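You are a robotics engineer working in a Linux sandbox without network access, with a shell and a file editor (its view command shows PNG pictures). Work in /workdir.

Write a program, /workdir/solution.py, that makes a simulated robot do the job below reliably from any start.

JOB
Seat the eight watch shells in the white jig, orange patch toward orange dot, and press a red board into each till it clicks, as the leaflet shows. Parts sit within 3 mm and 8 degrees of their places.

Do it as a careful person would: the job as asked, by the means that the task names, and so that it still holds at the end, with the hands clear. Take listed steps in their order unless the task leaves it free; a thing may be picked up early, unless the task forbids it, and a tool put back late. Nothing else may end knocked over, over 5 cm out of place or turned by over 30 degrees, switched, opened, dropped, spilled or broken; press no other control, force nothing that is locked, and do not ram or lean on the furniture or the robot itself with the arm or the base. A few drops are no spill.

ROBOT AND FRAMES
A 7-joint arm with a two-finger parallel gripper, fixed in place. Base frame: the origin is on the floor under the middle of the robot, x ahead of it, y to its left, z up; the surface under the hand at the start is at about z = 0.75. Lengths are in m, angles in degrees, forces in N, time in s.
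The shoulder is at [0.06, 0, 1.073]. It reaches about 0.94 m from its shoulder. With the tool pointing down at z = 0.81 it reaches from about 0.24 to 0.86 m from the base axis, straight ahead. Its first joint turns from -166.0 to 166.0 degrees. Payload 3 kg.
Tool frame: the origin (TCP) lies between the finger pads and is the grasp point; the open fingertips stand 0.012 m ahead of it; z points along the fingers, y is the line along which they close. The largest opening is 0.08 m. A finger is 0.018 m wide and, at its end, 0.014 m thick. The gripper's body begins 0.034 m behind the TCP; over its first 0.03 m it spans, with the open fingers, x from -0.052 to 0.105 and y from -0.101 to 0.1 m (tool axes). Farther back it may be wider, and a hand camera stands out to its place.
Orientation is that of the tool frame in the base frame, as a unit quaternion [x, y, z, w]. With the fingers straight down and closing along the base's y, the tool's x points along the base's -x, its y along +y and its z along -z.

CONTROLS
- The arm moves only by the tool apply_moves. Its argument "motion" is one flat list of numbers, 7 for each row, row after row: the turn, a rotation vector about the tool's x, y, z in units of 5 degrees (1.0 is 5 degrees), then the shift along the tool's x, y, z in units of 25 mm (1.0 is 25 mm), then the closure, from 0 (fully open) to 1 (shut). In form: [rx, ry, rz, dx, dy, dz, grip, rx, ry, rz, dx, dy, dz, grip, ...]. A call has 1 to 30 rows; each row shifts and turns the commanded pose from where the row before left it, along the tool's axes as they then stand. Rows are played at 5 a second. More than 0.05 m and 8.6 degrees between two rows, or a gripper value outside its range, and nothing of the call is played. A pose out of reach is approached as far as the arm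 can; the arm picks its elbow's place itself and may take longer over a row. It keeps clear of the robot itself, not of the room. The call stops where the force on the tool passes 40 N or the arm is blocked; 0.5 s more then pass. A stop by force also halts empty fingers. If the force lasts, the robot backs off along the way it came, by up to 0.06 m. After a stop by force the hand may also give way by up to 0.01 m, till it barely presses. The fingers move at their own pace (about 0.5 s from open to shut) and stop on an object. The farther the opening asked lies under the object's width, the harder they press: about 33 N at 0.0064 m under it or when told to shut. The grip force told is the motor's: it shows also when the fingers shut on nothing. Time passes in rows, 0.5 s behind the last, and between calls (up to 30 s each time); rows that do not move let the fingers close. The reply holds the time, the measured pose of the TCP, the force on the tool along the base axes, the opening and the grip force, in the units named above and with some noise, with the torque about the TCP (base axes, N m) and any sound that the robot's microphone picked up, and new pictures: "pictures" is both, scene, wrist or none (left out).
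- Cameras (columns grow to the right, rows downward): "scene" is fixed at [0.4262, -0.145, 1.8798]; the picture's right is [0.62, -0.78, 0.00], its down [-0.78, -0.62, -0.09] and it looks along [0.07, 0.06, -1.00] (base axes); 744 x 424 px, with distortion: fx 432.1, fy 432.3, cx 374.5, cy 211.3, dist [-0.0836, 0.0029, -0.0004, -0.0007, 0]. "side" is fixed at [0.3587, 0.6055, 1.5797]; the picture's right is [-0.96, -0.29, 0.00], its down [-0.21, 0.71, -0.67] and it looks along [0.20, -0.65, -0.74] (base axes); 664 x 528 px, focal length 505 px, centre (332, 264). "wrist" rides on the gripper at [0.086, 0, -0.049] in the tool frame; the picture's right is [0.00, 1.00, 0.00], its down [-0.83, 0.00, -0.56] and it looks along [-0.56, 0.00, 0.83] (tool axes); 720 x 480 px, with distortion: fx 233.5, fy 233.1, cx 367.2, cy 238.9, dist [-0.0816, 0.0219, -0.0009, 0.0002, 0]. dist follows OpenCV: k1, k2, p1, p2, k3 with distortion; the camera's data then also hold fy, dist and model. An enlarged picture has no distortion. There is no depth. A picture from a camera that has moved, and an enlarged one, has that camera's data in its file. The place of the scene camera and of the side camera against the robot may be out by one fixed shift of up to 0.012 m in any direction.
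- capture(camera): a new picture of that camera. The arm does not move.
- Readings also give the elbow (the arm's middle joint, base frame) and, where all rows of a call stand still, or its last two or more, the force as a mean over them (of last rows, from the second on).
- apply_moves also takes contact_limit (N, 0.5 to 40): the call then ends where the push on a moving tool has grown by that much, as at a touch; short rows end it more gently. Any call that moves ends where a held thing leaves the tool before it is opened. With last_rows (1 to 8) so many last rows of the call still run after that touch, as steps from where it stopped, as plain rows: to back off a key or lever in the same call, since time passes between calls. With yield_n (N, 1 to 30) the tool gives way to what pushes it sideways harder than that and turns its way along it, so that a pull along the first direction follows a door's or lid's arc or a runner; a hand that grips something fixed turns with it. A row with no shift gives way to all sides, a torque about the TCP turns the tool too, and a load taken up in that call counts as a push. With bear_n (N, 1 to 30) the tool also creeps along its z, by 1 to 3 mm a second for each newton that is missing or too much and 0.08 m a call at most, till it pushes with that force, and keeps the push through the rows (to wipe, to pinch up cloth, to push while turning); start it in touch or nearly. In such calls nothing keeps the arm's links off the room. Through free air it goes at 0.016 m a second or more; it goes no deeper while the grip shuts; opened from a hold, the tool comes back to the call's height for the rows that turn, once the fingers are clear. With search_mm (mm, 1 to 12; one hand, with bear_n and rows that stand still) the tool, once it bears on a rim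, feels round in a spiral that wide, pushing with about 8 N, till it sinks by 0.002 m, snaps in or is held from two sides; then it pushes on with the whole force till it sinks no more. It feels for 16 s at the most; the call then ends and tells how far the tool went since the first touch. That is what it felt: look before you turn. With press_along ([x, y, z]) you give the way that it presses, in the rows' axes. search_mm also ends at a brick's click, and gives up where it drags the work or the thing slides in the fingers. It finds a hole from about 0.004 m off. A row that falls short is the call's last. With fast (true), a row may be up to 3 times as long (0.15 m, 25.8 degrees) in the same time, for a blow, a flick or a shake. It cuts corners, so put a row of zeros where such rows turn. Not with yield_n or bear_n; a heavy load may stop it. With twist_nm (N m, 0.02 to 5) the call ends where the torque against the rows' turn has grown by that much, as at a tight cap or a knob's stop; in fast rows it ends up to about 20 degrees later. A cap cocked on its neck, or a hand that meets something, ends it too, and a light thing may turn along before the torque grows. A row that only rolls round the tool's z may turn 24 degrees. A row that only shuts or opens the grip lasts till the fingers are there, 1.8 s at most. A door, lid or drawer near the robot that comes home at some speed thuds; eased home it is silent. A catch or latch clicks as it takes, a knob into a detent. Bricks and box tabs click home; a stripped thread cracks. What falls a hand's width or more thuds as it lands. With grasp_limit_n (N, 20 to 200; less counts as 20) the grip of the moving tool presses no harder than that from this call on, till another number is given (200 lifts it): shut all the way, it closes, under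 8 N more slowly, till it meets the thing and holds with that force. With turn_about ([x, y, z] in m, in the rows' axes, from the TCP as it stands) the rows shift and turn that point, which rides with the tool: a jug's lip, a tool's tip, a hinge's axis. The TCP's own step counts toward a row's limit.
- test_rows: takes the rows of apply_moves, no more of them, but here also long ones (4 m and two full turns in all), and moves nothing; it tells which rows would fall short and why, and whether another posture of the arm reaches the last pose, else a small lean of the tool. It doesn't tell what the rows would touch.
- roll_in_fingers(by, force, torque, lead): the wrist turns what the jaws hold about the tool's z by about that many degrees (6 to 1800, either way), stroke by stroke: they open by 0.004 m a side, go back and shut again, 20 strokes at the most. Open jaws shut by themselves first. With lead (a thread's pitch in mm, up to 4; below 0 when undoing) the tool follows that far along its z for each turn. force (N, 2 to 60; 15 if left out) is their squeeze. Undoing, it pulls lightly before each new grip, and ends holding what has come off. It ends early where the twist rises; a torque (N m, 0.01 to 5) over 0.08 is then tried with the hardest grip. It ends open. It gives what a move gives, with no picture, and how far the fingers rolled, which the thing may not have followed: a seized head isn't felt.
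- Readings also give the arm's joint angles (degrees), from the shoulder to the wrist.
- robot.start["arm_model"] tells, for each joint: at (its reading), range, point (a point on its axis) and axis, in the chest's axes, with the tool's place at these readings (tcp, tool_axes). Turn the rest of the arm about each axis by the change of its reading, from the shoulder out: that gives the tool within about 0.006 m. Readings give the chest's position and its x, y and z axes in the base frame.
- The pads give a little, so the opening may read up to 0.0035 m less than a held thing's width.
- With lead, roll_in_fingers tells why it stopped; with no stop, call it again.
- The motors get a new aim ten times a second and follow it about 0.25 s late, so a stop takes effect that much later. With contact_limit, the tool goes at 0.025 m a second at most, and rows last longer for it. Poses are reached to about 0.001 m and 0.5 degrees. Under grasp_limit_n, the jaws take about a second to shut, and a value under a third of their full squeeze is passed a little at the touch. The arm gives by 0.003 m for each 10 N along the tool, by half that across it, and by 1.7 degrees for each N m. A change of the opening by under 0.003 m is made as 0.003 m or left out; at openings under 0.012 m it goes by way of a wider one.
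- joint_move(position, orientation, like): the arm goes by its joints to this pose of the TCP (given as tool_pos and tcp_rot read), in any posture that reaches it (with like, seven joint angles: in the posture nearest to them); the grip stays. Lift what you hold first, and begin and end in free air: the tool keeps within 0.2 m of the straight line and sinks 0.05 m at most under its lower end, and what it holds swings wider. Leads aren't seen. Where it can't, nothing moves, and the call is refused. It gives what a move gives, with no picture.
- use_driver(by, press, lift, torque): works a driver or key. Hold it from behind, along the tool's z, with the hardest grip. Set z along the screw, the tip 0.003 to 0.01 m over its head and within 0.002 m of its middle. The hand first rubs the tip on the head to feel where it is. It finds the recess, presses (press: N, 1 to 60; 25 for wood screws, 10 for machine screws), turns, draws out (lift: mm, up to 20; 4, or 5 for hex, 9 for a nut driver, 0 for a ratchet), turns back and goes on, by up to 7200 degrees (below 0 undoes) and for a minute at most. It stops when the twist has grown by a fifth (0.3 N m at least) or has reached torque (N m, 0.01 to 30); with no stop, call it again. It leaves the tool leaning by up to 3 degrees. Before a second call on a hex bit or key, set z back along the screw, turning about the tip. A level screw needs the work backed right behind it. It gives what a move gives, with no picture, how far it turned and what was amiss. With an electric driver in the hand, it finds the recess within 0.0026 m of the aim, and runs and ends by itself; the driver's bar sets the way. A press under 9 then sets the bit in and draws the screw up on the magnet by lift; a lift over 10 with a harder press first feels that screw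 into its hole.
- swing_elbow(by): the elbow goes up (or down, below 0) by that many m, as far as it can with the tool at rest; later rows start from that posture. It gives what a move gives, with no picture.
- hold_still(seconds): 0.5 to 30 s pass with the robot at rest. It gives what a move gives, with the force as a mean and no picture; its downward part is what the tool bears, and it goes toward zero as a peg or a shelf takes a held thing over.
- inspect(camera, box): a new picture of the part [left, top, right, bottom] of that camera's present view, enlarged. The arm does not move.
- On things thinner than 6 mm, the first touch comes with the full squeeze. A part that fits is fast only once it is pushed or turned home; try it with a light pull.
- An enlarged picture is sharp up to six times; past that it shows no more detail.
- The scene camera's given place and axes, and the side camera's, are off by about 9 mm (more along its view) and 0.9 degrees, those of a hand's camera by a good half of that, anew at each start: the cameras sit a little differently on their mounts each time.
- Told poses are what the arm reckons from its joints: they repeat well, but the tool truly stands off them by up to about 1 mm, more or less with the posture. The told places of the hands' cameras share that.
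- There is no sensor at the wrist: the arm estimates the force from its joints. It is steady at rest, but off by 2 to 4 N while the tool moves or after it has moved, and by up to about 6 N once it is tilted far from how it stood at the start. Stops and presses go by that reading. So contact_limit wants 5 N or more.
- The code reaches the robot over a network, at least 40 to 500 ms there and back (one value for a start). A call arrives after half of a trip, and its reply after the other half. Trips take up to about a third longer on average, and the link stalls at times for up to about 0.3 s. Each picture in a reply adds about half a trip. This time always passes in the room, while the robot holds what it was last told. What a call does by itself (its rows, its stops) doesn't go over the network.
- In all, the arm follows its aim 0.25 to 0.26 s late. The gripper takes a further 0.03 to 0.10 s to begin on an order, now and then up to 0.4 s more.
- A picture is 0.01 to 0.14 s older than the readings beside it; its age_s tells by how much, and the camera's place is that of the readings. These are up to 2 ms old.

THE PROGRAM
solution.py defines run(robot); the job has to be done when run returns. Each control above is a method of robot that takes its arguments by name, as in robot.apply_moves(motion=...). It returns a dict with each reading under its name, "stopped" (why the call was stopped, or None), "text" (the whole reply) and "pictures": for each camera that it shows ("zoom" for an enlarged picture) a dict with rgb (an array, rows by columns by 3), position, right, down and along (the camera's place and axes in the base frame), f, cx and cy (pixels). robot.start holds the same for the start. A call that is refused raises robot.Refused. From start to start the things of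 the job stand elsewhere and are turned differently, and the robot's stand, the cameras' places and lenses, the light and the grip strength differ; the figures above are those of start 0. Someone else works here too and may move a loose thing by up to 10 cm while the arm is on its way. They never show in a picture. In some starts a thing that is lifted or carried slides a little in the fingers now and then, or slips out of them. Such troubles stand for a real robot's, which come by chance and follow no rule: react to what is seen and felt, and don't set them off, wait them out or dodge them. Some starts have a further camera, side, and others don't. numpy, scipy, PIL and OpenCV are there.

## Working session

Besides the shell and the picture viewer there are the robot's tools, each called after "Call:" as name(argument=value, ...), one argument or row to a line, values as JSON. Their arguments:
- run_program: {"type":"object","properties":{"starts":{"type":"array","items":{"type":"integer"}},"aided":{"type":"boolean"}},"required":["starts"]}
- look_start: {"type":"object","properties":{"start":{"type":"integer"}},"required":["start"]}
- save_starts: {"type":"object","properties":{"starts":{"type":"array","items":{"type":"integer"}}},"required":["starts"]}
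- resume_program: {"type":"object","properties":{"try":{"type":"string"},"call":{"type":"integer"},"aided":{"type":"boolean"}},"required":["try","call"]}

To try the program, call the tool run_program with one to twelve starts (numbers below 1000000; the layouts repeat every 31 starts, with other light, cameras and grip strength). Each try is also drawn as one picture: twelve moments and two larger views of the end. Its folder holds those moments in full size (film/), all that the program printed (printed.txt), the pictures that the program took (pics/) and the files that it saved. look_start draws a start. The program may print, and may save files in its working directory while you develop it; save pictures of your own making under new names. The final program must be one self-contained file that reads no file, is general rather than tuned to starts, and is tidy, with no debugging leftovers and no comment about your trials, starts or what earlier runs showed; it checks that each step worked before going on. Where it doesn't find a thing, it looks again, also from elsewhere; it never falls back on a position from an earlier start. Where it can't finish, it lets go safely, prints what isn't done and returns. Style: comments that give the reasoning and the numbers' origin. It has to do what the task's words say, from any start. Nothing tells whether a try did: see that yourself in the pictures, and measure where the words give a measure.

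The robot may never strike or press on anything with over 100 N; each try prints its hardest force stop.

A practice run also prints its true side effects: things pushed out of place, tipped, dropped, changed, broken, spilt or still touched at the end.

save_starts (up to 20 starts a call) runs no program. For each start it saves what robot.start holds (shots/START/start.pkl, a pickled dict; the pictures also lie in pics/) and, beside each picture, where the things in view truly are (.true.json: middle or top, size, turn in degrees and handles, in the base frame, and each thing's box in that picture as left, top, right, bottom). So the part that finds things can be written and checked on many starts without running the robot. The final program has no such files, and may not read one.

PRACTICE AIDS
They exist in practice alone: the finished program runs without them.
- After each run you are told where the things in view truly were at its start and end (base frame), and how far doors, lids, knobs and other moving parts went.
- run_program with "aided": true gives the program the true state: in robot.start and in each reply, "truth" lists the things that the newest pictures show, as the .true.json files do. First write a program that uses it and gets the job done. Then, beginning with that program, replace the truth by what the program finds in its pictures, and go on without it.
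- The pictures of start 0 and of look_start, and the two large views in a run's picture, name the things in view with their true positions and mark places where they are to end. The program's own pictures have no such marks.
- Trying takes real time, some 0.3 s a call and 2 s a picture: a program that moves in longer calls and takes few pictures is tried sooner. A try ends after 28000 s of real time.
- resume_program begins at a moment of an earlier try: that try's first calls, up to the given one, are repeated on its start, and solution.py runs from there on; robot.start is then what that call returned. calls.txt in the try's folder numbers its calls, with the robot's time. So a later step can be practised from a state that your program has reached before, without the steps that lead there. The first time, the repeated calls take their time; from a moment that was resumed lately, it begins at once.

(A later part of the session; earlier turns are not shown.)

```bash
cd /workdir && cat src/c_place.py
```

```text
# ---------------------------------------------------------------- the jig

# The jig's frame lies on its plate amid the nests; x points away from the dots, and y away
# from the robot. The nests are listed as they are filled: the far row first.
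PLATE, NEST_FLOOR = 12 * MM, 4 * MM  # Heights over the table and over the plate.
NESTS = [shift(x * MM, y * MM, NEST_FLOOR) for y in (35, -35) for x in (-105, -35, 35, 105)]
DOTS = np.array([nest[:3, 3] - (29 * MM, 0, NEST_FLOOR) for nest in NESTS])
DOT_SIZE = 6.4 * MM


def spot_jig(view):
    """The rough pose of the jig in a picture, or None. Any two orange spots 70 mm apart are
    tried as neighbours in a row; the white plate and the dark round it settle which they are."""
    masks = colours(view.rgb)
    pixels, pale = [blob.mean(axis=0) for blob in blobs(masks["orange"], 3)[:60]], np.float32(masks["pale"])
    plate = lattice(np.linspace(-142, 142, 20), (-75, -64, 0, 64), [0])
    beyond = lattice((-172, -160, 160, 172), (-70, -50, -30, 30, 50, 70), [0])
    best, least = None, 14  # Out of 18: eight dots, and ten for the plate.
    for error in (0, -0.012, 0.012):  # The camera may be off along its view, which changes all sizes.
        view.pose = view.told @ shift(z=error)
        spots = [view.on_plane([pixel], TABLE_Z + PLATE)[0] for pixel in pixels]
        pairs = [(a, b) for a, b in permutations(spots, 2) if abs(norm(b - a) - 0.07) < 0.005]
        for (a, b), first in product(pairs, DOTS):
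            frame = shift(*a) @ spin("z", heading(b - a)) @ shift(*-first)
            gaps = norm(carry(frame, DOTS)[:, None] - spots, axis=2).min(axis=1)
            inner, outer = (sample(pale, view.project(carry(frame, points))[None]) for points in (plate, beyond))
            score = np.sum(ramp(1 - (gaps / 0.015) ** 2)) + 10 * (inner.mean() - outer.mean())
            if score > least:
                best, least = frame, score
    return best


def measure_dots(view, jig, within=16):
    """Each dot that is seen whole within so many mm of its place: its number and middle pixel."""
    grid = np.dstack(np.meshgrid(*[np.arange(-within, within, 0.25) * MM] * 2, [0.0]))
    eye, found = (inv(jig) @ view.pose)[:3, 3], []
    for number, place in enumerate(DOTS):
        points = carry(jig, place + grid)
        # Seen flatly from +x, a dot lies partly behind its nest.
        if eye[0] - place[0] > 0.6 * eye[2] or not view.shows(points).all():
            continue
        r, g, b = np.moveaxis(sample(view.rgb, view.project(points)), -1, 0)
        glow = np.where(g > b, r - b, 0)
        glow -= np.median(glow)
        for blob in blobs(glow > max(0.5 * glow.max(), 20), 200):
            patch = points[blob[:, 1], blob[:, 0]]
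            short, long = 4 * np.sqrt(np.linalg.eigvalsh(np.cov(patch[:, :2].T)))
            # A camera that is 20 mm off changes the size by up to a fifth.
            if short > 0.9 * long and abs(long / DOT_SIZE - 1) < 0.25:
                found.append((number, view.project(patch.mean(axis=0))))
    return found


def dot_misses(view, jig, dots):
    """How far (mm, across the line of sight) measured dots lie from where they should."""
    places = carry(jig, DOTS)
    return np.ravel([(view.project(places[number]) - pixel) / view.scale(places[number]) / MM
                     for number, pixel in dots])


def calibrate(views, jig):
    """The camera's correction and the jig's pose that agree best with the dots in all views."""
    # From opposite sides, the camera's error shifts the dots by twice its size.
    sights = [(view, measure_dots(view, jig, within=30)) for view in views]

    def unpack(x):
        return (nudge(np.r_[np.radians(x[:3]), x[3:6] * MM]),
                jig @ shift(*x[6:9] * MM) @ spin("z", x[9]))

    def misses(x):
        correction, frame = unpack(x)
        for view in views:
            view.pose = view.told @ correction
        # The last term leans on the table's told height, which the views fix least well.
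        return np.concatenate([dot_misses(view, frame, dots) for view, dots in sights]
                              + [x * 0.01, [(frame[2, 3] - PLATE - TABLE_Z) / MM]])

    fit = least_squares(misses, np.zeros(10), loss="soft_l1", f_scale=0.3)
    if sum(len(dots) >= 2 for _, dots in sights) < 4 or np.median(abs(fit.fun)) > 0.4:
        raise Trouble("the camera can't be calibrated on the dots")
    return unpack(fit.x)


SKIRT = BOARD.edges[BOARD.edges[:, 9] == OUTLINE, :3] * MM  # Points round a board's outline.


def inside_floors(points):
    """How far points in the jig's frame lie within the outline of a nest's floor. The floors
    are 45.6 x 39.6 mm, so the gaps between them are 1.2 mm narrower than a board."""
    x, y = abs(abs(abs(points[..., 0]) - 0.07) - 0.035), abs(abs(points[..., 1]) - 0.035)
    return np.minimum(22.8 * MM - x, 19.8 * MM - y)


def ways_out(frame):
    """Ways to free a board that is wedged under a nest's floor, the likeliest first; none if
    it lies free. Each is a list of strokes: force, turn (rotation vector) and length."""
    skirt, motor = carry(frame, SKIRT), carry(frame, [BOARD.motor])[0]
    if not np.any((inside_floors(skirt) > -0.5 * MM) & (skirt[:, 2] < 2.5 * MM)):
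        return []
    push, lift = 18, 10 * UP  # About what the pads hold without creeping.
    line_up = -wrapped(4 * heading(frame[:3, 0])) / 4
    lined_up, ways = levelled(frame) @ spin("z", line_up), []

    # Where there is room close by, it is pushed and turned into that.
    moves, turns = lattice(range(-8, 9), range(-8, 9), [0]), np.arange(-20, 21, 2)
    goals = (pose(place=moves)[:, None] @ levelled(frame) @ spin("z", turns)).reshape(-1, 4, 4)
    goals = goals[inside_floors(carry(goals, SKIRT)).max(axis=1) < -1.5 * MM]
    if len(goals):
        goal = goals[np.argmin(norm(carry(goals, SKIRT) - skirt, axis=(1, 2)))]
        move = (goal - levelled(frame))[:3] @ (*BOARD.grip_at, 1)
        turn = wrapped(heading(goal[:3, 0]) - heading(frame[:3, 0]))
        ways.append([(push * unit((goal - frame)[:3, 3]), turn * UP, norm(move) + 3 * MM)])

    # In a gap it is lined up and pushed toward its lower side, so that the higher one comes
    # out. That side is tipped up, to 26 degrees for the guides' sake, and leads the way out.
    across = max(np.eye(3)[:2], key=lambda axis: sum(
        inside_floors(carry(lined_up, SKIRT) + side * axis).max() for side in (-5 * MM, 5 * MM)))
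    low = across * np.copysign(1, across @ frame[:3, 2])
    ways.append([(push * low * (tilt(frame) < 5), line_up * UP, 0.02),
                 (lift, ramp(26 - tilt(frame)) * np.cross(UP, low), 0.02),
                 ((lift - push * low) / 2, 0 * UP, 0.006)])

    # A motor on a floor tilts the board by 5.7 degrees, unless its own edge is caught under
    # that floor. Then nothing helps but to slide the motor off, lengthwise.
    if inside_floors(motor) > -3 * MM and tilt(frame) < 4.6:
        moves = np.outer(np.arange(-60, 61) * MM, lined_up[:3, 0])
        move = min(moves[inside_floors(motor + moves) < -9 * MM], key=norm)
        ways.insert(0, [(push * unit(move), line_up * UP, norm(move))])
    return ways


# ---------------------------------------------------------------- the table

FINGER_ROW = 300  # The open fingers fill the wrist picture from here down.


@dataclass(eq=False)
class Part:
    kind: Kind
    pose: np.ndarray
    nest: int = None  # Where it sits; None while it is loose.
    clicked: bool = False

    @property
    def place(self):
        return self.pose[:3, 3]

    @property
    def body(self):
        return carry(self.pose, self.kind.body)


class Terrain:
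    """The heights of jig, tray, mat and leaflet, on a 1 mm grid in the jig's frame."""
    MIDDLE = np.array([800, 600])
    RESTS = lattice((-102, -34, 34, 102), (-47, 47), [12])  # The white blocks on the mat.

    def __init__(self, jig, views=()):
        self.jig, self.table = jig, jig[2, 3] - PLATE
        self.heights = np.full(2 * self.MIDDLE[::-1], self.table, np.float32)
        self.block(jig, 3, -5.5, 300, 160, 0)
        self.block(jig, 3, -5.5, 344, 24, -5)  # Tabs and bolts.
        for nest in NESTS:
            self.block(jig @ nest, 0, 0, 45, 39, 0)
            for x, y in product((-1, 1), repeat=2):  # Corner guides.
                self.block(jig @ nest, 18.2 * x, 18.2 * y, 8.5, 2.5, 3.5)
                self.block(jig @ nest, 21.2 * x, 15 * y, 2.5, 9, 3.5)
        self.blue, self.leaflet, feet = [], None, []
        for view in views:
            masks = colours(cv2.GaussianBlur(view.rgb, (0, 0), 0.7))
            self.add_blue_things(view, masks)
            feet += self.pale_feet(view, masks)
        if feet:
            self.add_leaflet(feet)

    def cells(self, points):
        cells = np.round(carry(inv(self.jig), points)[..., :2] / MM).astype(np.int32) + self.MIDDLE
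        return np.clip(cells, 0, 2 * self.MIDDLE - 1).astype(np.int32)

    def under(self, points, heights=None):
        cells = self.cells(points)
        return (self.heights if heights is None else heights)[cells[..., 1], cells[..., 0]]

    def block(self, frame, x, y, length, width, top):
        """Add a box, given in mm in a level frame."""
        corners = carry(frame, lattice((x - length / 2, x + length / 2),
                                       (y - width / 2, y + width / 2), [top]))[[0, 1, 3, 2]]
        layer = cv2.fillConvexPoly(np.zeros_like(self.heights), self.cells(corners), corners[0, 2])
        np.maximum(self.heights, layer, out=self.heights)

    def add_blue_things(self, view, masks):
        """Tray and mat are both 280 x 200 mm; the mat is told by its rests."""
        for blob in blobs(masks["blue"][:FINGER_ROW + 20], 3000):
            outline = cv2.convexHull(blob.astype(np.int32))[:, 0]
            for top in (4, 25):  # The outline is the mat's top or the tray's rim.
                flat = view.on_plane(outline, self.table + top * MM)[:, :2]
                middle, sides, turn = cv2.minAreaRect(np.float32(flat))
                frame = shift(*middle, self.table) @ spin("z", turn + 90 * (sides[1] > sides[0]))
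                rests = carry(frame, np.vstack([self.RESTS + (0, y * MM, 0) for y in (-16, 0, 16)]))
                is_mat = sample(np.float32(masks["pale"]), view.project(rests)[None]).mean() > 0.6
                if (is_mat != (top == 4) or np.any(abs(np.sort(sides) - (0.2, 0.28)) > 0.015)
                        or any(apart(frame, other)[0] < 0.15 for other in self.blue)):
                    continue
                self.blue.append(frame)
                self.block(frame, 0, 0, 280, 200, 4)
                if is_mat:
                    for x, y, z in self.RESTS / MM:
                        self.block(frame, x, y, 14, 44, z)
                else:
                    for side in (-1, 1):
                        self.block(frame, 133 * side, 0, 16, 202, 25)
                        self.block(frame, 0, 93 * side, 282, 16, 25)

    def pale_feet(self, view, masks):
        """The front corners of each wide, pale thing behind the jig."""
        pixels = np.argwhere(masks["pale"][:FINGER_ROW])[:, ::-1]
        local = carry(inv(self.jig), view.on_plane(pixels, self.table))
        behind = np.zeros(masks["pale"].shape, bool)
        # The jig ends 76 mm behind its middle, the table 400 behind and 600 beside it.
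        behind[pixels[:, 1], pixels[:, 0]] = (abs(local[:, 1] - 0.22) < 0.125) & (abs(local[:, 0]) < 0.5)
        things = [view.on_plane(blob, self.table) for blob in blobs(behind, 1000)]
        return [[points[np.argmax(points @ self.jig[:3, :3] @ (side, -2, 0))] for side in (-1, 1)]
                for points in things]

    def add_leaflet(self, feet):
        """The leaflet's foot is 420 mm long, and it rises by 265 mm over 146. A battery beside it
        can make it seem longer, so the foot that is nearest that length is taken."""
        errors = [abs(norm(right - left) / MM - 420) for left, right in feet]
        if min(errors) < 60:
            left, right = feet[np.argmin(errors)]
            frame = shift(*(left + right) / 2) @ spin("z", heading(right - left))
            for y in range(0, 160, 4):
                self.block(frame, 0, y, 430 + min(errors), 4, min(8 + y * 265 / 146, 270))
            self.leaflet = carry(frame, np.vstack([lattice((-215, 215), [0], [0]),
                                                   lattice((215, -215), [146], [265])]))

    def with_parts(self, parts):
        heights = self.heights.copy()
        brush = lattice((-1, 0, 1), (-1, 0, 1), [0])
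        for part in parts:
            points = (part.body[:, None] + brush).reshape(-1, 3)
            cells = self.cells(points)
            np.maximum.at(heights, (cells[:, 1], cells[:, 0]), points[:, 2])
        return heights

    def table_mask(self, view):
        """Where a picture shows the table and what lies on it, less the leaflet and its drawings."""
        mask = np.zeros(view.rgb.shape[:2], np.float32)
        table = blobs(colours(view.rgb)["table"][:FINGER_ROW], 3000)
        if table:
            cv2.fillConvexPoly(mask, cv2.convexHull(np.vstack(table).astype(np.int32)), 1)
        if self.leaflet is not None:
            rim = np.linspace(self.leaflet, np.roll(self.leaflet, -1, axis=0), 12, axis=1)
            cv2.fillPoly(mask, [view.project(rim.reshape(-1, 3)).astype(np.int32)], 0)
        return mask

    def sightings(self, view):
        """What might be parts, as kind and place. They are sought in a top view with 2 mm cells:
        a board is a red patch, a shell a grey one with a dark wall about 17 mm from its middle."""
        across = (np.arange(-half, half, 2) * MM for half in self.MIDDLE)
        grid = carry(self.jig, np.dstack(np.meshgrid(*across, [6 * MM - PLATE])))
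        pixels = view.project(grid)
        allowed = ((sample(self.table_mask(view), pixels) > 0.5) & view.shows(grid)
                   & (angle(view.pose[:3, 3] - grid, UP) < 52))
        top = sample(cv2.GaussianBlur(view.rgb, (0, 0), 0.6), pixels)
        masks, brightness = colours(top), top.max(axis=2)
        dark = brightness < 0.7 * cv2.morphologyEx(brightness, cv2.MORPH_CLOSE, np.ones((11, 11)))
        ring = np.float32(abs(norm(np.indices((25, 25)) - 12, axis=0) - 8.5) < 0.5)
        wall = cv2.filter2D(cv2.dilate(np.float32(dark), np.ones((3, 3))), -1, ring / ring.sum())
        red, grey = (cv2.GaussianBlur(np.float32(masks[name]), (0, 0), size)
                     for name, size in (("red", 5), ("pale", 3)))
        found = []
        # The limits lie midway between what parts score (over 0.3 and 0.6) and other things.
        for kind, score, least in ((BOARD, red, 0.17), (SHELL, grey * wall ** 2, 0.45)):
            for column, row in peaks(score * allowed, 15, least, 16):
                point = grid[row, column]
                # What lies on the jig seems farther off than it is.
                raised = view.on_plane([pixels[row, column]], point[2] + PLATE + NEST_FLOOR)[0]
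                on_jig = np.all(abs(carry(inv(self.jig), [raised])[0, :2]) < (0.145, 0.075))
                found.append((kind, raised if on_jig else point))
        return found

    def crowding(self, points, heights):
        """A cost for how little room these points have sideways; infinite where they touch.
        Heights are known to about 1.5 mm, so that much is let pass."""
        near = points[points[:, 2] < self.table + 0.28]
        ring = carry(spin("z", np.arange(0, 360, 45)), [(MM, 0, 0)])
        for room, cost in ((0, np.inf), (1, 110), (2, 45), (3, 15), (4.5, 5), (7, 2)):
            if np.any(self.under(near + room * ring, heights) > near[:, 2] + 1.5 * MM):
                return cost
        return 0


# ---------------------------------------------------------------- grips

@dataclass(eq=False)
class Grip:
    tool: np.ndarray  # In the part's frame.
    held: np.ndarray  # The part in the tool's frame, once the jaws have squared it up.
    opening: float
    width: float
    cost: float


def make_grip(kind, square, width, pitch, roll, twist):
    """The grip that is turned so from the square one, or None if the fingers can't take it.
    A pitch (above 0 it lifts the camera) keeps the pads flat on the part; a roll or twist is
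    for parts that can't be taken otherwise, and turns them as the jaws shut."""
    back = spin("y", pitch) @ shift(z=-kind.grip_depth)
    tool, squared = square @ spin("z", twist) @ spin("x", roll) @ back, square @ back
    lowest = kind.grip_at[2] + kind.grip_depth - TIP
    rise = shift(z=ramp(lowest - carry(squared, finger_points(width))[:, 2].min()))
    tool, squared = rise @ tool, rise @ squared
    x, y, z = carry(inv(tool), kind.handle).T
    between = (abs(x) < 9 * MM) & (z < TIP - MM)
    if not between.any():
        return None
    bite = TIP - z[between].min()
    opening = 2 * (abs(y[(abs(x) < 10 * MM) & (z < TIP + MM)]).max() + kind.play)
    x, y, z = carry(inv(tool), kind.body).T
    struck = (abs(x) < 10 * MM) & (abs(abs(y) - opening / 2 - 7 * MM) < 8 * MM) & (z < TIP)
    if bite < 4.5 * MM or struck.any() or carry(squared, HAND_POINTS)[:, 2].min() < 3 * MM:
        return None
    cost = (0.4 * abs(pitch - kind.pitch) + 1.2 * ramp(pitch - 26) + 2.5 * ramp(-pitch)
            + 2.5 * abs(roll) + 1.5 * abs(twist) + 20 * (roll != 0 or twist != 0))
    return Grip(tool, inv(squared), opening, width, cost)


def all_grips(kind):
    grips = []
    for (axis, width, cost), side in product(kind.grips, (1, -1)):
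        y = side * np.array(axis, float)
        z = unit(y[2] * y - UP)
        square = pose(np.column_stack([np.cross(y, z), y, z]), kind.grip_at)
        for turns in product(range(-18, 52, 6), (-16, -8, 0, 8, 16), (-24, -12, 0, 12, 24)):
            grip = make_grip(kind, square, width, *turns)
            if grip:
                grip.cost += cost
                grips.append(grip)
    return grips


def cheapest(costs, further_cost):
    """The index with the least sum of both costs, and that sum. The further cost is slow to
    reckon, so it is asked for only while it can matter."""
    best, least = None, np.inf
    for index in np.argsort(costs):
        if costs[index] >= least:
            break
        total = costs[index] + further_cost(index)
        if total < least:
            best, least = index, total
    return best, least
```

```bash
cd /workdir && sed -n 1,300p src/d_job.py
```

```text
# ---------------------------------------------------------------- the job

HOVER = 55 * MM   # From this far back the camera sees a part whole, past the fingertips.
LET_GO = 11 * MM  # Opened by this, the fingers clear a nest's floor, 7.6 mm wider than a shell.


def hand_points(opening, kind=None, held=None):
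    """Points on the hand and on what it holds, in the tool's frame."""
    load = [carry(held, kind.body)] if kind else []
    return np.vstack([HAND_POINTS, finger_points(opening)] + load)


class Job:
    def __init__(self, robot):
        self.robot, self.arm = robot, Arm(robot)
        self.grips = {kind: all_grips(kind) for kind in (SHELL, BOARD)}
        self.jig = self.terrain = None
        self.home = self.arm.tool
        self.parts = []           # All that are known, but for the one in the hand.
        self.load = None          # The part in the hand, posed in the tool's frame.
        self.failed_grips = []    # Tool poses that were tried in vain.
        self.stuck = []           # Places of parts that can't be got loose.
        self.surveys = 0
        self.surveyed = False     # Whether the loose parts lie where they were last seen.

    # ------------------------------------------------------------ getting about

    def hand(self):
        load = (self.load.kind, self.load.pose) if self.load else ()
        return hand_points(self.arm.opening, *load)

    def heights(self, without=None):
        return self.terrain.with_parts([part for part in self.parts if part is not without])

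    def travel(self, goal):
        """Go up, across and down to a pose. The way is kept low, so that a part that slips
        falls only a few cm, but over anything loose, which may have been moved."""
        arm, points = self.arm, self.hand()
        heights = cv2.dilate(np.maximum(self.heights(), self.terrain.table + 0.04), np.ones((21, 21)))
        straight = arm.route(goal)
        swell, routes = np.sin(np.linspace(0, np.pi, len(straight)))[:, None], []
        sideways = unit(np.cross(UP, straight[:, :3, 3] - SHOULDER))
        # A bow gets round the leaflet or the robot's base; a lean keeps the wrist bent in a turn.
        for bow, lean in product((0, -0.06, 0.06, -0.14, 0.14), (0, 20)):
            turns = Rotation.from_rotvec(lean * swell * sideways, degrees=True).as_matrix()
            route = twist_evenly(pose(turns @ straight[:, :3, :3],
                                      straight[:, :3, 3] + bow * swell * self.jig[:3, 1]))
            swept = carry(route, points)
            lifts = (self.terrain.under(swept, heights) - swept[..., 2]).max(axis=1) + 0.008
            route[:, 2, 3] = np.maximum(route[:, 2, 3], (route[:, 2, 3] + lifts).max())
            cost = (300 * abs(bow) + 0.2 * lean + 600 * ramp(lifts.max())
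                    + np.minimum(strain(route), 2000).mean())
            routes.append((cost, list(route)))
        route = min(routes, key=lambda entry: entry[0])[1]
        arm.run_through([route[0], *route, route[-1], goal])  # Doubled, corners aren't cut.
        arm.raise_elbow()

    def rise(self, by=0.045):
        self.arm.move(shift(z=by) @ self.arm.tool)

    # ------------------------------------------------------------ looking

    def find_jig(self):
        """Find the jig, first toward the table's middle as the scene camera shows it, and
        calibrate the wrist camera on it."""
        arm = self.arm
        scene = View(self.robot.capture(camera="scene")["pictures"]["scene"])
        table = blobs(colours(scene.rgb)["table"], 3000)
        middle = np.median(scene.on_plane(np.vstack(table)[::20], TABLE_Z), axis=0) if table \
            else arm.tool[:3, 3]
        for turn, reach in ((0, 0.53), (0, 0.44), (25, 0.5), (-25, 0.5), (50, 0.5), (-50, 0.5)):
            goal = (shift(*SHOULDER[:2]) @ spin("z", heading(middle - SHOULDER) + turn)
                    @ shift(reach, 0, TABLE_Z + 0.24) @ DOWN)
            arm.run_through(twist_evenly(arm.route(goal)))
            jig = spot_jig(arm.picture())
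            if jig is not None:
                break
        else:
            raise Trouble("the jig isn't to be seen")
        self.jig, self.terrain = jig, Terrain(jig)
        # Turns about the vertical show the camera's sideways error, leans its error in height.
        views = []
        for yaw, pitch, roll, height in ((90, 0, 18, 0.11), (90, 0, -18, 0.11), (180, 25, 0, 0.13),
                                         (170, 0, 0, 0.13), (90, 0, 0, 0.11), (10, 25, 0, 0.13),
                                         (0, 0, 0, 0.07)):
            turn = spin("z", yaw) @ DOWN @ spin("y", pitch) @ spin("x", roll)
            self.travel(handy(jig @ shift(z=height) @ turn))
            views.append(arm.picture())
        arm.correction, self.jig = calibrate(views, jig)
        self.terrain = Terrain(self.jig)
        self.home = handy(self.jig @ shift(0, -0.1, 0.3) @ spin("z", 90) @ DOWN)

    def look_at(self, kind, point, tries=2):
        """The pose of a part of this kind near a point, from close by, or None. Glare or a
        battery may hide it, so each further try is from another side."""
        tools = np.concatenate([shift(*point) @ spin("z", np.arange(0, 360, 15)) @ DOWN @ shift(x, 0, -z)
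                                for x, z in ((0, 0.12), (0.07, 0.13), (0.15, 0.2))])
        heights, points = self.heights(), self.hand()
        costs = (strain(tools) + 300 * norm(tools[:, :3, 3] - point, axis=1)
                 + 0.05 * angle(tools[:, :3, 0], self.arm.tool[:3, 0]))
        fits = [(FAIR_FIT, None)]
        for _ in range(tries):
            index, _ = cheapest(
                costs, lambda i: 20 * self.terrain.crowding(carry(tools[i], points), heights))
            if index is None:
                break
            self.travel(tools[index])
            fits.append(search(self.arm.close_up(point, 0.04), kind, point, 0.025))
            if fits[-1][0] > GOOD_FIT:
                break
            costs += 100 * (angle(tools[:, :3, 0], tools[index, :3, 0]) < 80)
        return best_fit(fits)[1]

    def survey(self):
        """Map the table from above, and look closely at all that may be a loose part."""
        self.arm.open(FULL_OPENING)
        # The fingers pass over the leaflet's top. Each survey is from somewhat other places.
        aside, back = ((0, 0.1), (0.05, 0.15), (-0.05, 0.06))[self.surveys % 3]
        self.surveys += 1
        views = []
        for x in (0, -0.3, 0.3):
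            self.travel(handy(self.jig @ shift(x + aside, -back, 0.36) @ spin("z", 90) @ DOWN))
            views.append(self.arm.picture())
        self.terrain = Terrain(self.jig, views)
        self.parts = [part for part in self.parts if part.nest is not None]
        # Of several sightings of one thing, that from the nearest camera is kept.
        sightings = sorted(((norm(point - view.pose[:3, 3]), kind, point) for view in views
                            for kind, point in self.terrain.sightings(view)), key=lambda s: s[0])
        waiting = []
        for _, kind, point in sightings:
            if not any(kind is other and norm(point - place) < 0.022 for other, place in waiting):
                waiting.append((kind, point))
        while waiting:
            # Boards come first, since their dark pieces may have been taken for shells.
            waiting.sort(key=lambda s: (s[0] is SHELL, norm(s[1] - self.arm.tool[:3, 3])))
            kind, point = waiting.pop(0)
            known = any(norm(part.body - point, axis=1).min() < 0.01 if kind is SHELL
                        else part.kind is BOARD and norm((part.place - point)[:2]) < 0.018
                        for part in self.parts)
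            if not known and sum(part.kind is kind for part in self.parts) < len(NESTS):
                self.note(kind, self.look_at(kind, point))
        self.surveyed = True

    def note(self, kind, frame):
        """Enter a part that was seen at this pose, if any; gives its entry."""
        if frame is None:
            return None
        part = next((part for part in self.parts
                     if part.kind is kind and apart(part.pose, frame)[0] < 0.01), None)
        if part is None:
            part = Part(kind, frame)
            self.parts.append(part)
        if not part.clicked:  # Lifting a board that has clicked would take its shell along.
            part.pose = frame
            part.nest = next((nest for nest in range(len(NESTS)) if self.sits(kind, frame, nest)), None)
        return part

    def sits(self, kind, frame, nest):
        """Whether a part at this pose is down in that nest. The limits are its play there and
        the error of measuring; on a guide or a rim it would be 3.5 mm higher or tilted."""
        local = inv(self.jig @ NESTS[nest] @ shift(z=kind.seat_z)) @ frame
        return (norm(local[:2, 3]) < 2.5 * MM and abs(local[2, 3]) < 1.8 * MM
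                and tilt(local) < 3.5 and abs(heading(local[:3, 0])) < 7)

    def seated(self, kind, nest):
        return next((part for part in self.parts if part.kind is kind and part.nest == nest), None)

    def look_again(self, kind, guess, within=0.012):
        """The pose of a part that is in view from where the hand is, or None."""
        return locate(self.arm.close_up(guess[:3, 3], 0.02 + within), kind, guess, within)

    def look_for(self, kind, guess):
        """The same, but going to look from other sides if need be."""
        frame = self.look_again(kind, guess)
        return self.look_at(kind, guess[:3, 3], tries=3) if frame is None else frame

    def confirm(self, part):
        """Measure a loose part anew; somebody may have moved it."""
        frame = self.look_for(part.kind, part.pose)
        if frame is None or apart(frame, part.pose)[0] > 6 * MM:
            raise Trouble(f"the {part.kind.name} is no longer where it was")
        part.pose = frame

    def check_load(self):
        """Measure how the part lies in the fingers; tells whether it was seen."""
        if not self.arm.holding:
            raise Trouble(f"the {self.load.kind.name} slipped out of the fingers")
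        frame = self.look_again(self.load.kind, self.arm.tool @ self.load.pose, 0.015)
        if frame is not None:
            self.load.pose = inv(self.arm.tool) @ frame
        return frame is not None

    # ------------------------------------------------------------ taking and putting down

    def failures_near(self, tools):
        """A cost for how often about these tool poses have been tried in vain."""
        return 35 * sum((norm(tools[:, :3, 3] - failed[:3, 3], axis=1) < 0.012)
                        & (norm(tools[:, :3, :3] - failed[:3, :3], axis=(1, 2)) < 0.4)
                        for failed in self.failed_grips)

    def best_grip(self, part, later=0, move=(0, 0, 0)):
        """The best grip on a part as it lies, or as it would after a move, and its cost.
        `later` is what each grip will cost once the part is lifted."""
        grips, heights = self.grips[part.kind], self.heights(without=part)
        tools = shift(*move) @ part.pose @ np.array([grip.tool for grip in grips])
        costs = (np.array([grip.cost for grip in grips]) + later + 0.2 * (180 - tilt(tools))
                 + 0.05 * angle(tools[:, :3, 0], self.arm.tool[:3, 0]) + self.failures_near(tools)
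                 + np.maximum(strain(tools), strain(tools @ shift(z=-HOVER))))
        way_in = pose(place=np.outer((0, -0.006, -0.012, -HOVER), UP))
        index, cost = cheapest(costs, lambda i: self.terrain.crowding(
            carry(tools[i] @ way_in, hand_points(grips[i].opening)).reshape(-1, 3), heights))
        # Lifting it would throw over a part that leans on it, so that one should go first.
        for other in self.parts:
            if other is not part and norm(other.place - part.place) < 0.07:
                gaps = other.body[:, None] - part.body
                over = gaps[norm(gaps[..., :2], axis=2) < 3 * MM, 2]
                cost += 300 * (len(over) > 0 and over.mean() > 0)
        return (None if index is None else grips[index]), cost

    def close_in(self, tool, kind):
        """Come to a pose at a part along the fingers, feeling the last 20 mm of the way."""
        distance, turn = apart(self.arm.tool, tool @ shift(z=-HOVER))
        if distance > 6 * MM or turn > 4:
            self.travel(tool @ shift(z=-HOVER))
        self.arm.move(tool @ shift(z=-0.02))
        if self.arm.feel(tool) > 3 * MM:
            raise Trouble(f"the hand touched something on its way to the {kind.name}")

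    def grasp(self, part, later):
        """Look at a part once more from just above it, and shut the fingers on it."""
        arm, (grip, _) = self.arm, self.best_grip(part, later)
        for _ in range(3):
            if grip is None:
                break
            arm.open(grip.opening)
            self.failed_grips.append(part.pose @ grip.tool)  # Struck off again if it works.
            self.travel(part.pose @ grip.tool @ shift(z=-HOVER))
            self.failed_grips.pop()
            self.confirm(part)
            grip, _ = self.best_grip(part, later)
            if grip and apart(arm.tool, part.pose @ grip.tool)[1] < 15:
                break
        if grip is None:
            raise Trouble(f"no grip reaches the {part.kind.name} at {part.place.round(2)}")
        tool = part.pose @ grip.tool
        self.failed_grips.append(tool)
        if abs(arm.opening - grip.opening) > MM:
            arm.open(grip.opening)
        self.close_in(tool, part.kind)
        arm.open(0)
        if not arm.holding or abs(arm.opening - grip.width) > 3 * MM:
            arm.open(grip.opening)
            raise Trouble(f"the fingers didn't get hold of the {part.kind.name}")
        self.failed_grips.pop()
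        self.parts.remove(part)
        self.load = Part(part.kind, grip.held)

    def best_slide(self, board):
        """The straight move over the table after which a board is easiest to take, or None."""
        terrain, heights = self.terrain, self.heights(without=board)
        spots = carry(self.jig, lattice(range(-480, 481, 15), range(-270, 301, 15), [0]))
        # It may come down from the mat, but not from the jig.
        spots = spots[abs(terrain.under(spots) - terrain.under(board.place[None])) < 5 * MM]
        moves = (spots - board.place) * (1, 1, 0)
        moves = moves[norm(moves, axis=1) < 0.2]
        costs = [500 * norm(move) + terrain.crowding(
            np.linspace(board.body, board.body + move, 21)[2:].reshape(-1, 3), heights) for move in moves]
        index, _ = cheapest(costs, lambda i: self.best_grip(board, move=moves[i])[1])
        return None if index is None else moves[index]

    def slide(self, board):
        """Draw a board that no grip reaches along under the shut fingertips; gives its entry.
        An edge of the tips is enough for that, so the hand may lean any way and reaches farther."""
        arm, terrain, move = self.arm, self.terrain, self.best_slide(board)
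        if move is None:
            return board
        touches = carry(board.pose, [*lattice((-9, -2, 6), (-7, 0, 7), [BOARD_TOP / MM]),
                                     BOARD.motor + (0, 5 * MM, 1.5 * MM)])
        edges = np.concatenate([shift(*touch) @ spin("z", np.arange(0, 360, 10)) @ DOWN @ spin("y", pitch)
                                for touch in touches for pitch in range(12, 49, 6)])
        tools = edges @ shift(9 * MM, 0, -TIP)
        way = pose(place=np.linspace(0, move, 11) - 3 * MM * UP)  # Pressing takes them that low.
        points, with_board, without = hand_points(0), self.heights(), self.heights(without=board)
        # The tips creep ahead of the board by some 5 mm, so they should start at its rear.
        costs = (6000 * (edges[:, :3, 3] - board.place) @ unit(move) + self.failures_near(tools)
                 + strain(way[0] @ tools) + strain(way[-1] @ tools))
        index, _ = cheapest(costs, lambda i: terrain.crowding(carry(tools[i], points), with_board) / 2
                            + terrain.crowding(carry(way @ tools[i], points).reshape(-1, 3), without))
        if index is None:
            return board
        tool = tools[index]
        self.failed_grips.append(tool)  # That only counts if the board stays here.
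        arm.open(0)
        self.travel(tool @ shift(z=-HOVER))
        self.confirm(board)
        self.close_in(shift(z=3 * MM) @ tool, BOARD)
        arm.bear(tool, 7)  # With less, the tool's scatter would lift the tips now and then.
        arm.follow(line(arm.aim, way[-1] @ arm.aim, 4 * MM), pressing=True)
```

```bash
cd /workdir && sed -n 300,570p src/d_job.py; cat dev/debug.py dev/t6.py dev/t11.py
```

```text
        arm.follow(line(arm.aim, way[-1] @ arm.aim, 4 * MM), pressing=True)
        self.rise(0.03)
        self.parts.remove(board)
        for share in (1, 0.6, 0.2):  # It may have stayed behind.
            frame = self.look_at(BOARD, board.place + share * move)
            if frame is not None:
                return self.note(BOARD, frame)
        raise Trouble("the board isn't where it was slid to")

    def pick(self, parts, later=0):
        """Take the easiest of these parts and lift it. A board that is wedged between the nests
        is eased out, with a new look and a new grip after each try."""
        arm, futile = self.arm, 0
        part = min(parts, key=lambda part: self.best_grip(part, later)[1])
        misses = sum(apart(failed, part.pose)[0] < 0.045 for failed in self.failed_grips)
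        # At 300 a grip is rolled, twisted, cramped and at the end of the reach, all at once.
        if part.kind is BOARD and self.best_grip(part)[1] + 100 * misses > 300:
            part = self.slide(part)
        for _ in range(8):
            self.grasp(part, later)
            ways = ways_out(inv(self.jig) @ part.pose) if part.kind is BOARD else []
            if ways:
                arm.open(0, force=200)
                for force, turn, length in ways[futile % len(ways)]:
                    arm.ease(self.jig[:3, :3] @ force, self.jig[:3, :3] @ turn, length)
            if arm.feel(shift(z=0.012) @ arm.tool, force=14) < 3 * MM and arm.holding:
                return self.rise(0.021)
            before, part = part.body, self.leave()
            futile += norm(part.body - before, axis=1).max() < 2 * MM
            if futile > 3:
                break
        self.stuck.append(part.place)
        raise Trouble(f"the {part.kind.name} at {part.place.round(2)} is stuck")

    def release(self):
        """Let go and draw back; gives the pose that the part should have."""
        frame = self.arm.tool @ self.load.pose
        self.arm.open(self.arm.opening + LET_GO)
        self.load = None
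        self.arm.move(self.arm.tool @ shift(z=-0.015), step=4 * MM)
        self.arm.move(self.arm.aim @ shift(z=0.015 - HOVER))
        return frame

    def leave(self):
        """Let go of the part and see how it lies; gives its entry."""
        kind = self.load.kind
        part = self.note(kind, self.look_for(kind, self.release()))
        if part is None:
            raise Trouble(f"the {kind.name} isn't where it was let go")
        return part

    def set_aside(self, nest=0):
        """Put the part in the hand on a free spot of the table, where it is easy to take with
        the grip that suits that nest best."""
        kind, terrain, heights = self.load.kind, self.terrain, self.heights()
        grips = self.grips[kind]
        grip = grips[np.argmin([grip.cost for grip in grips] + self.grip_costs_at(kind, nest))]
        free = cv2.distanceTransform(np.uint8(heights < terrain.table + MM), cv2.DIST_L2, 5) * MM
        # The table reaches 350 mm in front of the jig and 550 to its sides.
        spots = carry(self.jig, lattice(range(-420, 421, 20), range(-280, 101, 20), [-PLATE / MM]))
        spots = spots[terrain.under(spots, free) > 0.052]
        frames = (pose(self.jig[:3, :3], spots)[:, None] @ spin("z", np.arange(0, 360, 45))).reshape(-1, 4, 4)
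        tools, next_tools = frames @ inv(self.load.pose), frames @ grip.tool
        costs = strain(tools) + 3 * strain(next_tools) + 0.02 * angle(frames[:, :3, 0], self.jig[:3, 0])
        costs += 40 * sum(norm(frames[:, :3, 3] - end[:3, 3], axis=1) for end in (self.jig, self.arm.tool))
        points, next_points = self.hand(), hand_points(grip.opening)
        index, _ = cheapest(costs, lambda i: 5 * terrain.crowding(
            np.vstack([carry(tools[i], points), carry(next_tools[i], next_points)]) + 4 * MM * UP, heights))
        if index is None:
            raise Trouble(f"there is no spot to put the {kind.name} down")
        self.travel(shift(z=0.03) @ tools[index])
        self.check_load()
        self.arm.move(shift(z=0.012) @ frames[index] @ inv(self.load.pose))
        self.arm.feel(frames[index] @ inv(self.load.pose), MM)
        return self.leave()

    # ------------------------------------------------------------ assembling

    def seat_costs(self, kind, nest, holds, slack):
        """The strain of putting a part into a nest, for each way to hold it. It is infinite unless
        the hand is about upright and clear of everything, its fingers in the gaps of the nest,
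        and its camera high enough to see in; `slack` widens these angles."""
        (axis, width, _), heights = kind.grips[0], self.heights()
        tools = self.jig @ NESTS[nest] @ shift(z=kind.seat_z) @ inv(holds)
        fitting = ((abs(angle(tools[:, :3, 1], self.jig[:3, :3] @ axis) - 90) > 78 - slack)
                   & (tilt(tools) > 150 - slack) & (angle(tools[:, :3, 0], UP) < 98 + slack))
        fitting[fitting] = [np.isfinite(self.terrain.crowding(points, heights))
                            for points in carry(tools[fitting], hand_points(width + LET_GO))]
        return np.where(fitting, strain(tools), np.inf)

    def grip_costs_at(self, kind, nest, detour=250):
        """The same for each grip, with room for the degree or two that a part turns in the jaws.
        A grip that can't put it in costs the detour of taking it anew."""
        holds = [grip.held.round(6) for grip in self.grips[kind]]
        holds, which = np.unique(holds, axis=0, return_inverse=True)
        return np.minimum(self.seat_costs(kind, nest, holds, -1.5)[which.ravel()], detour)

    def fits_as_held(self, nest, slack=0):
        return np.isfinite(self.seat_costs(self.load.kind, nest, self.load.pose[None], slack)[0])

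    def find_seat(self, kind, nest):
        """Where the part has to go, measured in the posture that will put it there: the arm's
        errors of up to 1 mm change with its posture, and the fits have no more play than that."""
        seat = self.jig @ NESTS[nest]
        # Up and back, so that the part in the hand doesn't hide its seat.
        tool = seat @ inv(self.load.pose)
        self.travel(pose(place=0.055 * UP - 0.022 * unit(tool[:3, 0] * (1, 1, 0))) @ tool)
        if kind is SHELL:
            view = self.arm.picture()
            floor = sample(view.rgb, view.project(carry(seat, lattice(range(-16, 13, 2), range(-14, 15, 2), [0])))[None])
            if np.mean(colours(floor)["pale"] & (floor[..., 1] > 0.5 * floor[..., 1].max())) < 0.9:
                raise Trouble("something lies in the nest")
            dots = [(n, pixel) for n, pixel in measure_dots(view, self.jig)
                    if norm(DOTS[n] - DOTS[nest]) < 0.11]
            # The pull toward no shift is a dot's error, 0.15 mm, over the arm's, 0.6 mm.
            fit = least_squares(lambda x: np.r_[dot_misses(view, shift(*x * MM) @ self.jig, dots), x / 4],
                                np.zeros(3))
            return shift(*fit.x * MM) @ seat
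        shell = self.seated(SHELL, nest)
        frame = self.look_again(SHELL, shell.pose, 0.008)
        if frame is None or not self.sits(SHELL, frame, nest):
            shell.nest = None
            raise Trouble("the shell isn't free in its nest")
        return levelled(frame) @ shift(z=CATCHES)

    def put_in(self, nest):
        """Lower the part in the hand into its nest and let go of it there."""
        arm, kind = self.arm, self.load.kind
        arm.clicked = False  # A light catch may already click as the board is set down.
        for _ in range(5):
            seat = self.find_seat(kind, nest)
            arm.move(shift(z=0.013) @ seat @ inv(self.load.pose))
            if not (self.check_load() and self.fits_as_held(nest, slack=6)):
                break
            # Rims and guides stand 4 mm over the seat. Each row scatters anew, so the part is
            # lined up just above them and goes down in one; on a rim that makes 13 N at most.
            goal = seat @ inv(self.load.pose)
            arm.settle(shift(z=5.7 * MM) @ goal)
            arm.follow([shift(z=0.2 * MM) @ goal] * 2, pressing=True)
            self.check_load()
            local = inv(seat) @ arm.tool @ self.load.pose
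            if arm.clicked or (local[2, 3] < 1.3 * MM and tilt(local) < 3):
                part = self.note(kind, self.look_again(kind, self.release(), 0.008))
                if part is None or part.nest != nest:
                    raise Trouble(f"the {kind.name} didn't stay in its seat")
                return
            arm.move(shift(z=0.008) @ arm.tool, step=2 * MM)
        raise Trouble(f"the {kind.name} doesn't go in as it is held")

    def press(self, board):
        """Press a board with the shut fingers until it clicks."""
        arm = self.arm
        # The shut fingertips are 26 x 18 mm and only fit lengthwise into the shell.
        on_top = shift(z=BOARD_TOP + TIP) @ spin("z", 90) @ DOWN
        self.travel(shift(z=0.045) @ levelled(board.pose) @ on_top)
        arm.open(0)
        nest, frame = board.nest, self.look_again(BOARD, board.pose, 0.008)
        if frame is None or not self.sits(BOARD, frame, nest):
            board.nest = None
            raise Trouble("the board doesn't lie in its shell")
        touch = levelled(frame) @ on_top
        arm.bear(touch, 33)  # Push fits take up to 25 N; the arm stops itself at 40.
        board.clicked, arm.clicked = arm.clicked, False
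        arm.move(shift(z=0.03) @ touch, step=6 * MM)
        if not board.clicked:
            raise Trouble("the board didn't click")

    def loose(self, kind=None):
        return [part for part in self.parts if part.nest is None and kind in (None, part.kind)
                and not self.stuck_near(part.place, 0.008)]

    def stuck_near(self, point, within):
        return any(norm(place - point) < within for place in self.stuck)

    def in_the_way(self):
        """Loose parts on the plate, or where the last batteries and the fingers stand out over it."""
        return [part for part in self.loose() if np.any(np.all(
            abs(carry(inv(self.jig), part.body)[:, :2] - (0.008, 0)) < (0.142, 0.076), axis=1))]

    def is_done(self, kind, nest):
        part = self.seated(kind, nest)
        return part is not None and (kind is SHELL or part.clicked)

    def is_due(self, kind, nest):
        return (not self.is_done(kind, nest) and (kind is SHELL or self.seated(SHELL, nest))
                and not self.stuck_near((self.jig @ NESTS[nest])[:3, 3], 0.05))

    def fill(self, kind, nest):
        """Get a part of this kind into that nest; a board is also pressed home."""
        if not self.surveyed:
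            self.survey()
        for _ in range(len(self.in_the_way())):
            self.pick(self.in_the_way())
            self.check_load()
            self.set_aside()
        if not self.seated(kind, nest):
            choice = self.loose(kind)
            if not choice:
                raise Trouble(f"no loose {kind.name} is to be seen")
            # One detour counts as much as a grip with 2 mm of room; a further one, far more.
            for detour in (45, 250, 250):
                self.pick(choice, self.grip_costs_at(kind, nest, detour))
                if self.check_load() and self.fits_as_held(nest):
                    break
                choice = [self.set_aside(nest)]
            else:
                raise Trouble(f"the {kind.name} can't be held as it has to go in")
            self.put_in(nest)
        if kind is BOARD:
            self.press(self.seated(BOARD, nest))

    def check_nests(self):
        """Look at each finished module once more."""
        for board in [part for part in self.parts if part.clicked]:
            frame = self.look_at(BOARD, board.place, tries=3)
            if frame is None or not self.sits(BOARD, frame, board.nest):
                self.parts.remove(board)
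                raise Trouble("a board has left its seat")

    def free_hand(self):
        """After a mishap: put down what is held, and draw the hand back."""
        arm = self.arm
        try:
            twist = arm.reading["joint angles"][6] + 45
            if abs(twist) > 160:  # At its end, the last joint bars any other move.
                arm.move(arm.tool @ spin("z", -twist / 4))
            self.rise(0.03)
            arm.raise_elbow()
            if abs(arm.reading["joint angles"][4]) > 110 or arm.reading["joint angles"][5] < 3:
                arm.unwind(self.home)  # The wrist has flipped over.
            if self.load and arm.holding:
                self.check_load()
                self.set_aside()
        except (Trouble, self.robot.Refused) as trouble:
            print(f"While freeing the hand: {trouble}.")
            if self.load and arm.holding:  # Down where it is, until it touches.
                arm.feel(shift(z=self.terrain.table - arm.tool[2, 3]) @ arm.tool, force=6)
                arm.open(arm.opening + 8 * MM)
                arm.follow(line(arm.aim, arm.aim @ shift(z=-HOVER), 5 * MM))
        self.load = None

    def work(self):
        """Go through the leaflet's steps; gives those that are left."""
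        steps = [(SHELL, 0), (BOARD, 0), *product((SHELL, BOARD), range(1, len(NESTS)))]
        failures, calibrated = Counter(), False
        while sum(failures.values()) < 30:
            step = None
            try:
                if not calibrated:
                    self.find_jig()
                    calibrated = True
                step = next((step for step in steps if self.is_due(*step) and failures[step] < 6), None)
                if step is None:
                    self.check_nests()
                    self.travel(self.home)
                    break
                self.fill(*step)
            except (Trouble, self.robot.Refused) as trouble:
                print(f"Trouble: {trouble}.")
                failures[step] += 1
                self.surveyed = False
                self.free_hand()
        return [step for step in steps if not self.is_done(*step)]


def run(robot):
    left = Job(robot).work()
    if left:
        print("Not done:", ", ".join(f"{kind.name} in nest {nest + 1}" for kind, nest in left))
    else:
        print("All eight shells are seated, and each board has clicked home.")


# ======== practice-only logging ========
import time as _time, traceback as _tb, pickle as _pk
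np.set_printoptions(suppress=True, linewidth=200)
_J = []
_calls = open('readings.txt', 'w')
_pr, _log, _TR = print, open('log.txt', 'w'), []
def print(*a):
    _pr(*a, file=_log, flush=True)
    if str(a[0]).startswith(('Trouble', 'While')): _TR.append(a); _pr('      ^^^^ at #%d' % _N[0], file=_log)
    if str(a[0]).startswith(('Not done', 'All eight', 'real')): _pr(*a)
def _t(): return '%6.1f' % _J[0].arm.reading['time_s'] if _J else ''
def _p(T): return 'None' if T is None else '%s yaw %.1f tilt %.1f' % ((T[:3,3]*1000).round(1), heading(T[:3,0]), tilt(T))
_N = [0]
def _wrap(cls, name, after=None, before=None):
    f = getattr(cls, name) if isinstance(cls, type) else cls[name]
    def g(*a, **k):
        if before: print(_t(), '#%d' % _N[0], name, '>', before(*a, **k))
        r = f(*a, **k)
        if after:
            s = after(r, *a, **k)
            if s is not None: print(_t(), '#%d' % _N[0], '  ', name, s)
        return r
    if isinstance(cls, type): setattr(cls, name, g)
    else: cls[name] = g
_S = [0]
_rf = refine
def refine(*a, **k):
    r = _rf(*a, **k); _S[0] = max(_S[0], r[0]); return r
def _share():
    s = _S[0]; _S[0] = 0; return 'share %.2f' % s
_wrap(Job, '__init__', lambda r, s, robot: _J.append(s))
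_wrap(Job, 'fill', before=lambda s, k, n: '======== %s %d' % (k.name, n))
_wrap(Job, 'look_at', lambda r, s, k, p, **kw: '%s near %s: %s %s' % (k.name, p.round(3), _p(r), _share()))
_wrap(Job, 'look_again', lambda r, s, k, g, *a: '%s: %s %s | vs guess %s' % (k.name, _p(r), _share(), '' if r is None else _p(inv(g) @ r)))
_wrap(Job, 'pick', lambda r, s, *a: 'held %s w %.1f joints %s' % (_p(inv(s.load.pose) @ DOWN), s.arm.opening*1000, s.arm.reading['joint angles']))
_wrap(Job, 'set_aside', lambda r, s, *a: _p(r.pose), before=lambda s, *a: 'ASIDE')
_wrap(Job, 'find_seat', lambda r, s, k, n: 'vs nest ' + _p(inv(s.jig @ NESTS[n]) @ r) + str(s.arm.reading['joint angles']))
_wrap(Job, 'note', lambda r, s, k, f: None if r is None or r.nest is None else 'IN NEST %d %s %s' % (r.nest, k.name, _p(inv(s.jig @ NESTS[r.nest]) @ f)))
def _sv(r, s):
    h = s.heights(); cv2.imwrite('map%d.png' % s.surveys, np.uint8(np.clip((h - s.terrain.table) * 7000 + 30, 0, 255))[::-1])
    _pk.dump(dict(jig=s.jig, corr=s.arm.correction, heights=cv2.imencode('.png', np.uint16(s.terrain.heights*10000))[1], parts=[(p.kind.name, p.pose, p.nest) for p in s.parts]), open('survey%d.pkl' % s.surveys, 'wb'))
    return 'SURVEY blue %s leaflet %s parts %s' % ([_p(b) for b in s.terrain.blue], None if s.terrain.leaflet is None else s.terrain.leaflet[:2].round(3).tolist(), Counter(p.kind.name for p in s.parts))
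_wrap(Job, 'survey', _sv)
_wrap(Arm, 'feel', lambda r, s, g, *a, **k: 'left %s F %s %s' % (((s.tool[:3,3]-g[:3,3])*1000).round(1), s.reading['ft_force'], s.reading['stopped'] or ''))
def _fo(r, s, poses, pressing=False, **k):
    R = s.reading
    if R['stopped'] or R.get('heard'): return 'stopped=%s heard=%s F %s at %s j %s' % (R['stopped'], R.get('heard'), R['ft_force'], R['tool_pos'], R['joint angles'])
_wrap(Arm, 'follow', _fo)
_wrap(globals(), 'spot_jig', lambda r, v: _p(r))
def _cal(r, views, jig):
    out = 'corr %s %s jig %s' % (Rotation.from_matrix(r[0][:3,:3]).as_rotvec(degrees=True).round(2), (r[0][:3,3]*1000).round(2), _p(r[1]))
    for v in views:
        d = measure_dots(v, r[1]); m = dot_misses(v, r[1], d).reshape(-1, 2)
        out += '\n      %d dots' % len(d) + ('' if not d else ' mean %s sd %s' % (m.mean(0).round(2), m.std(0).round(2)))
    return out
_wrap(globals(), 'calibrate', _cal)
class _R:
    def __init__(s, r): s.r = r; s.start = r.start; s.Refused = r.Refused
    def __getattr__(s, n):
        def f(**k):
            r = getattr(s.r, n)(**k); _N[0] += 1
            _pr(_N[0], n, len(k.get('motion', [])) // 7, *[r.get(q) for q in ('tool_pos', 'tcp_rot', 'ft_force', 'gripper_width', 'gripper_force', 'joint angles', 'stopped')], file=_calls, flush=True)
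            return r
        return f
_run = run
def run(robot):
    t = _time.time(); c = _time.process_time()
    _run(_R(robot)); print('real', round(_time.time() - t), 'cpu', round(_time.process_time() - c), 'troubles', len(_TR))
_wo = ways_out
def ways_out(L):
    r = _wo(L)
    if r: print('@@', _t(), 'WEDGED', _p(L), 'n', (L[:2,2]*57).round(1), [[(f.round().tolist(), t.round().tolist(), round(l*1000)) for f, t, l in w] for w in r[:2]])
    return r
_ea = Arm.ease
def _ease(s, f, t, l):
    a, n = s.tool, _N[0]; _ea(s, f, t, l); R = _J[0].jig[:3, :3]
    print('@@', _t(), 'ease', (f @ R).round(), (t @ R).round(), 'calls', _N[0] - n, 'went', ((s.tool - a)[:3, 3] @ R / MM).round(1), 'turn %.0f' % apart(a, s.tool)[1], 'w %.1f' % (s.opening / MM), 'grip', s.reading['gripper_force'])
Arm.ease = _ease
_wrap(Job, 'slide', lambda r, s, b: '@@ SLID %s -> %s' % (_p(b.pose), _p(r.pose)))
_fah = Job.fits_as_held
def _fits(s, nest, slack=0):
    r = _fah(s, nest, slack)
    if not r:
        kind = s.load.kind
        tool = NESTS[nest] @ shift(z=kind.seat_z) @ inv(s.load.pose)
        print('@@', _t(), 'NOFIT nest', nest, kind.name, 'slack', slack, 'axis %.1f tilt %.1f cam %.1f' % (abs(angle(tool[:3, 1], np.array(kind.grips[0][0])) - 90), tilt(tool), angle(tool[:3, 0], UP)),
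              'strain', strain(s.jig @ tool).round(), np.round(posture(s.jig @ tool), 2))
    return r
Job.fits_as_held = _fits
_fol = Arm.follow
def _follow(s, poses, *a, **k):
    r = _fol(s, poses, *a, **k)
    if 'out of reach' in s.reading['text']: print('@@', _t(), '#%d' % _N[0], 'REACH goal', _p(poses[-1] @ DOWN), np.round(posture(poses[-1]), 3), [l for l in s.reading['text'].split('\n') if 'reach' in l or 'joint' in l])
    return r
Arm.follow = _follow
```

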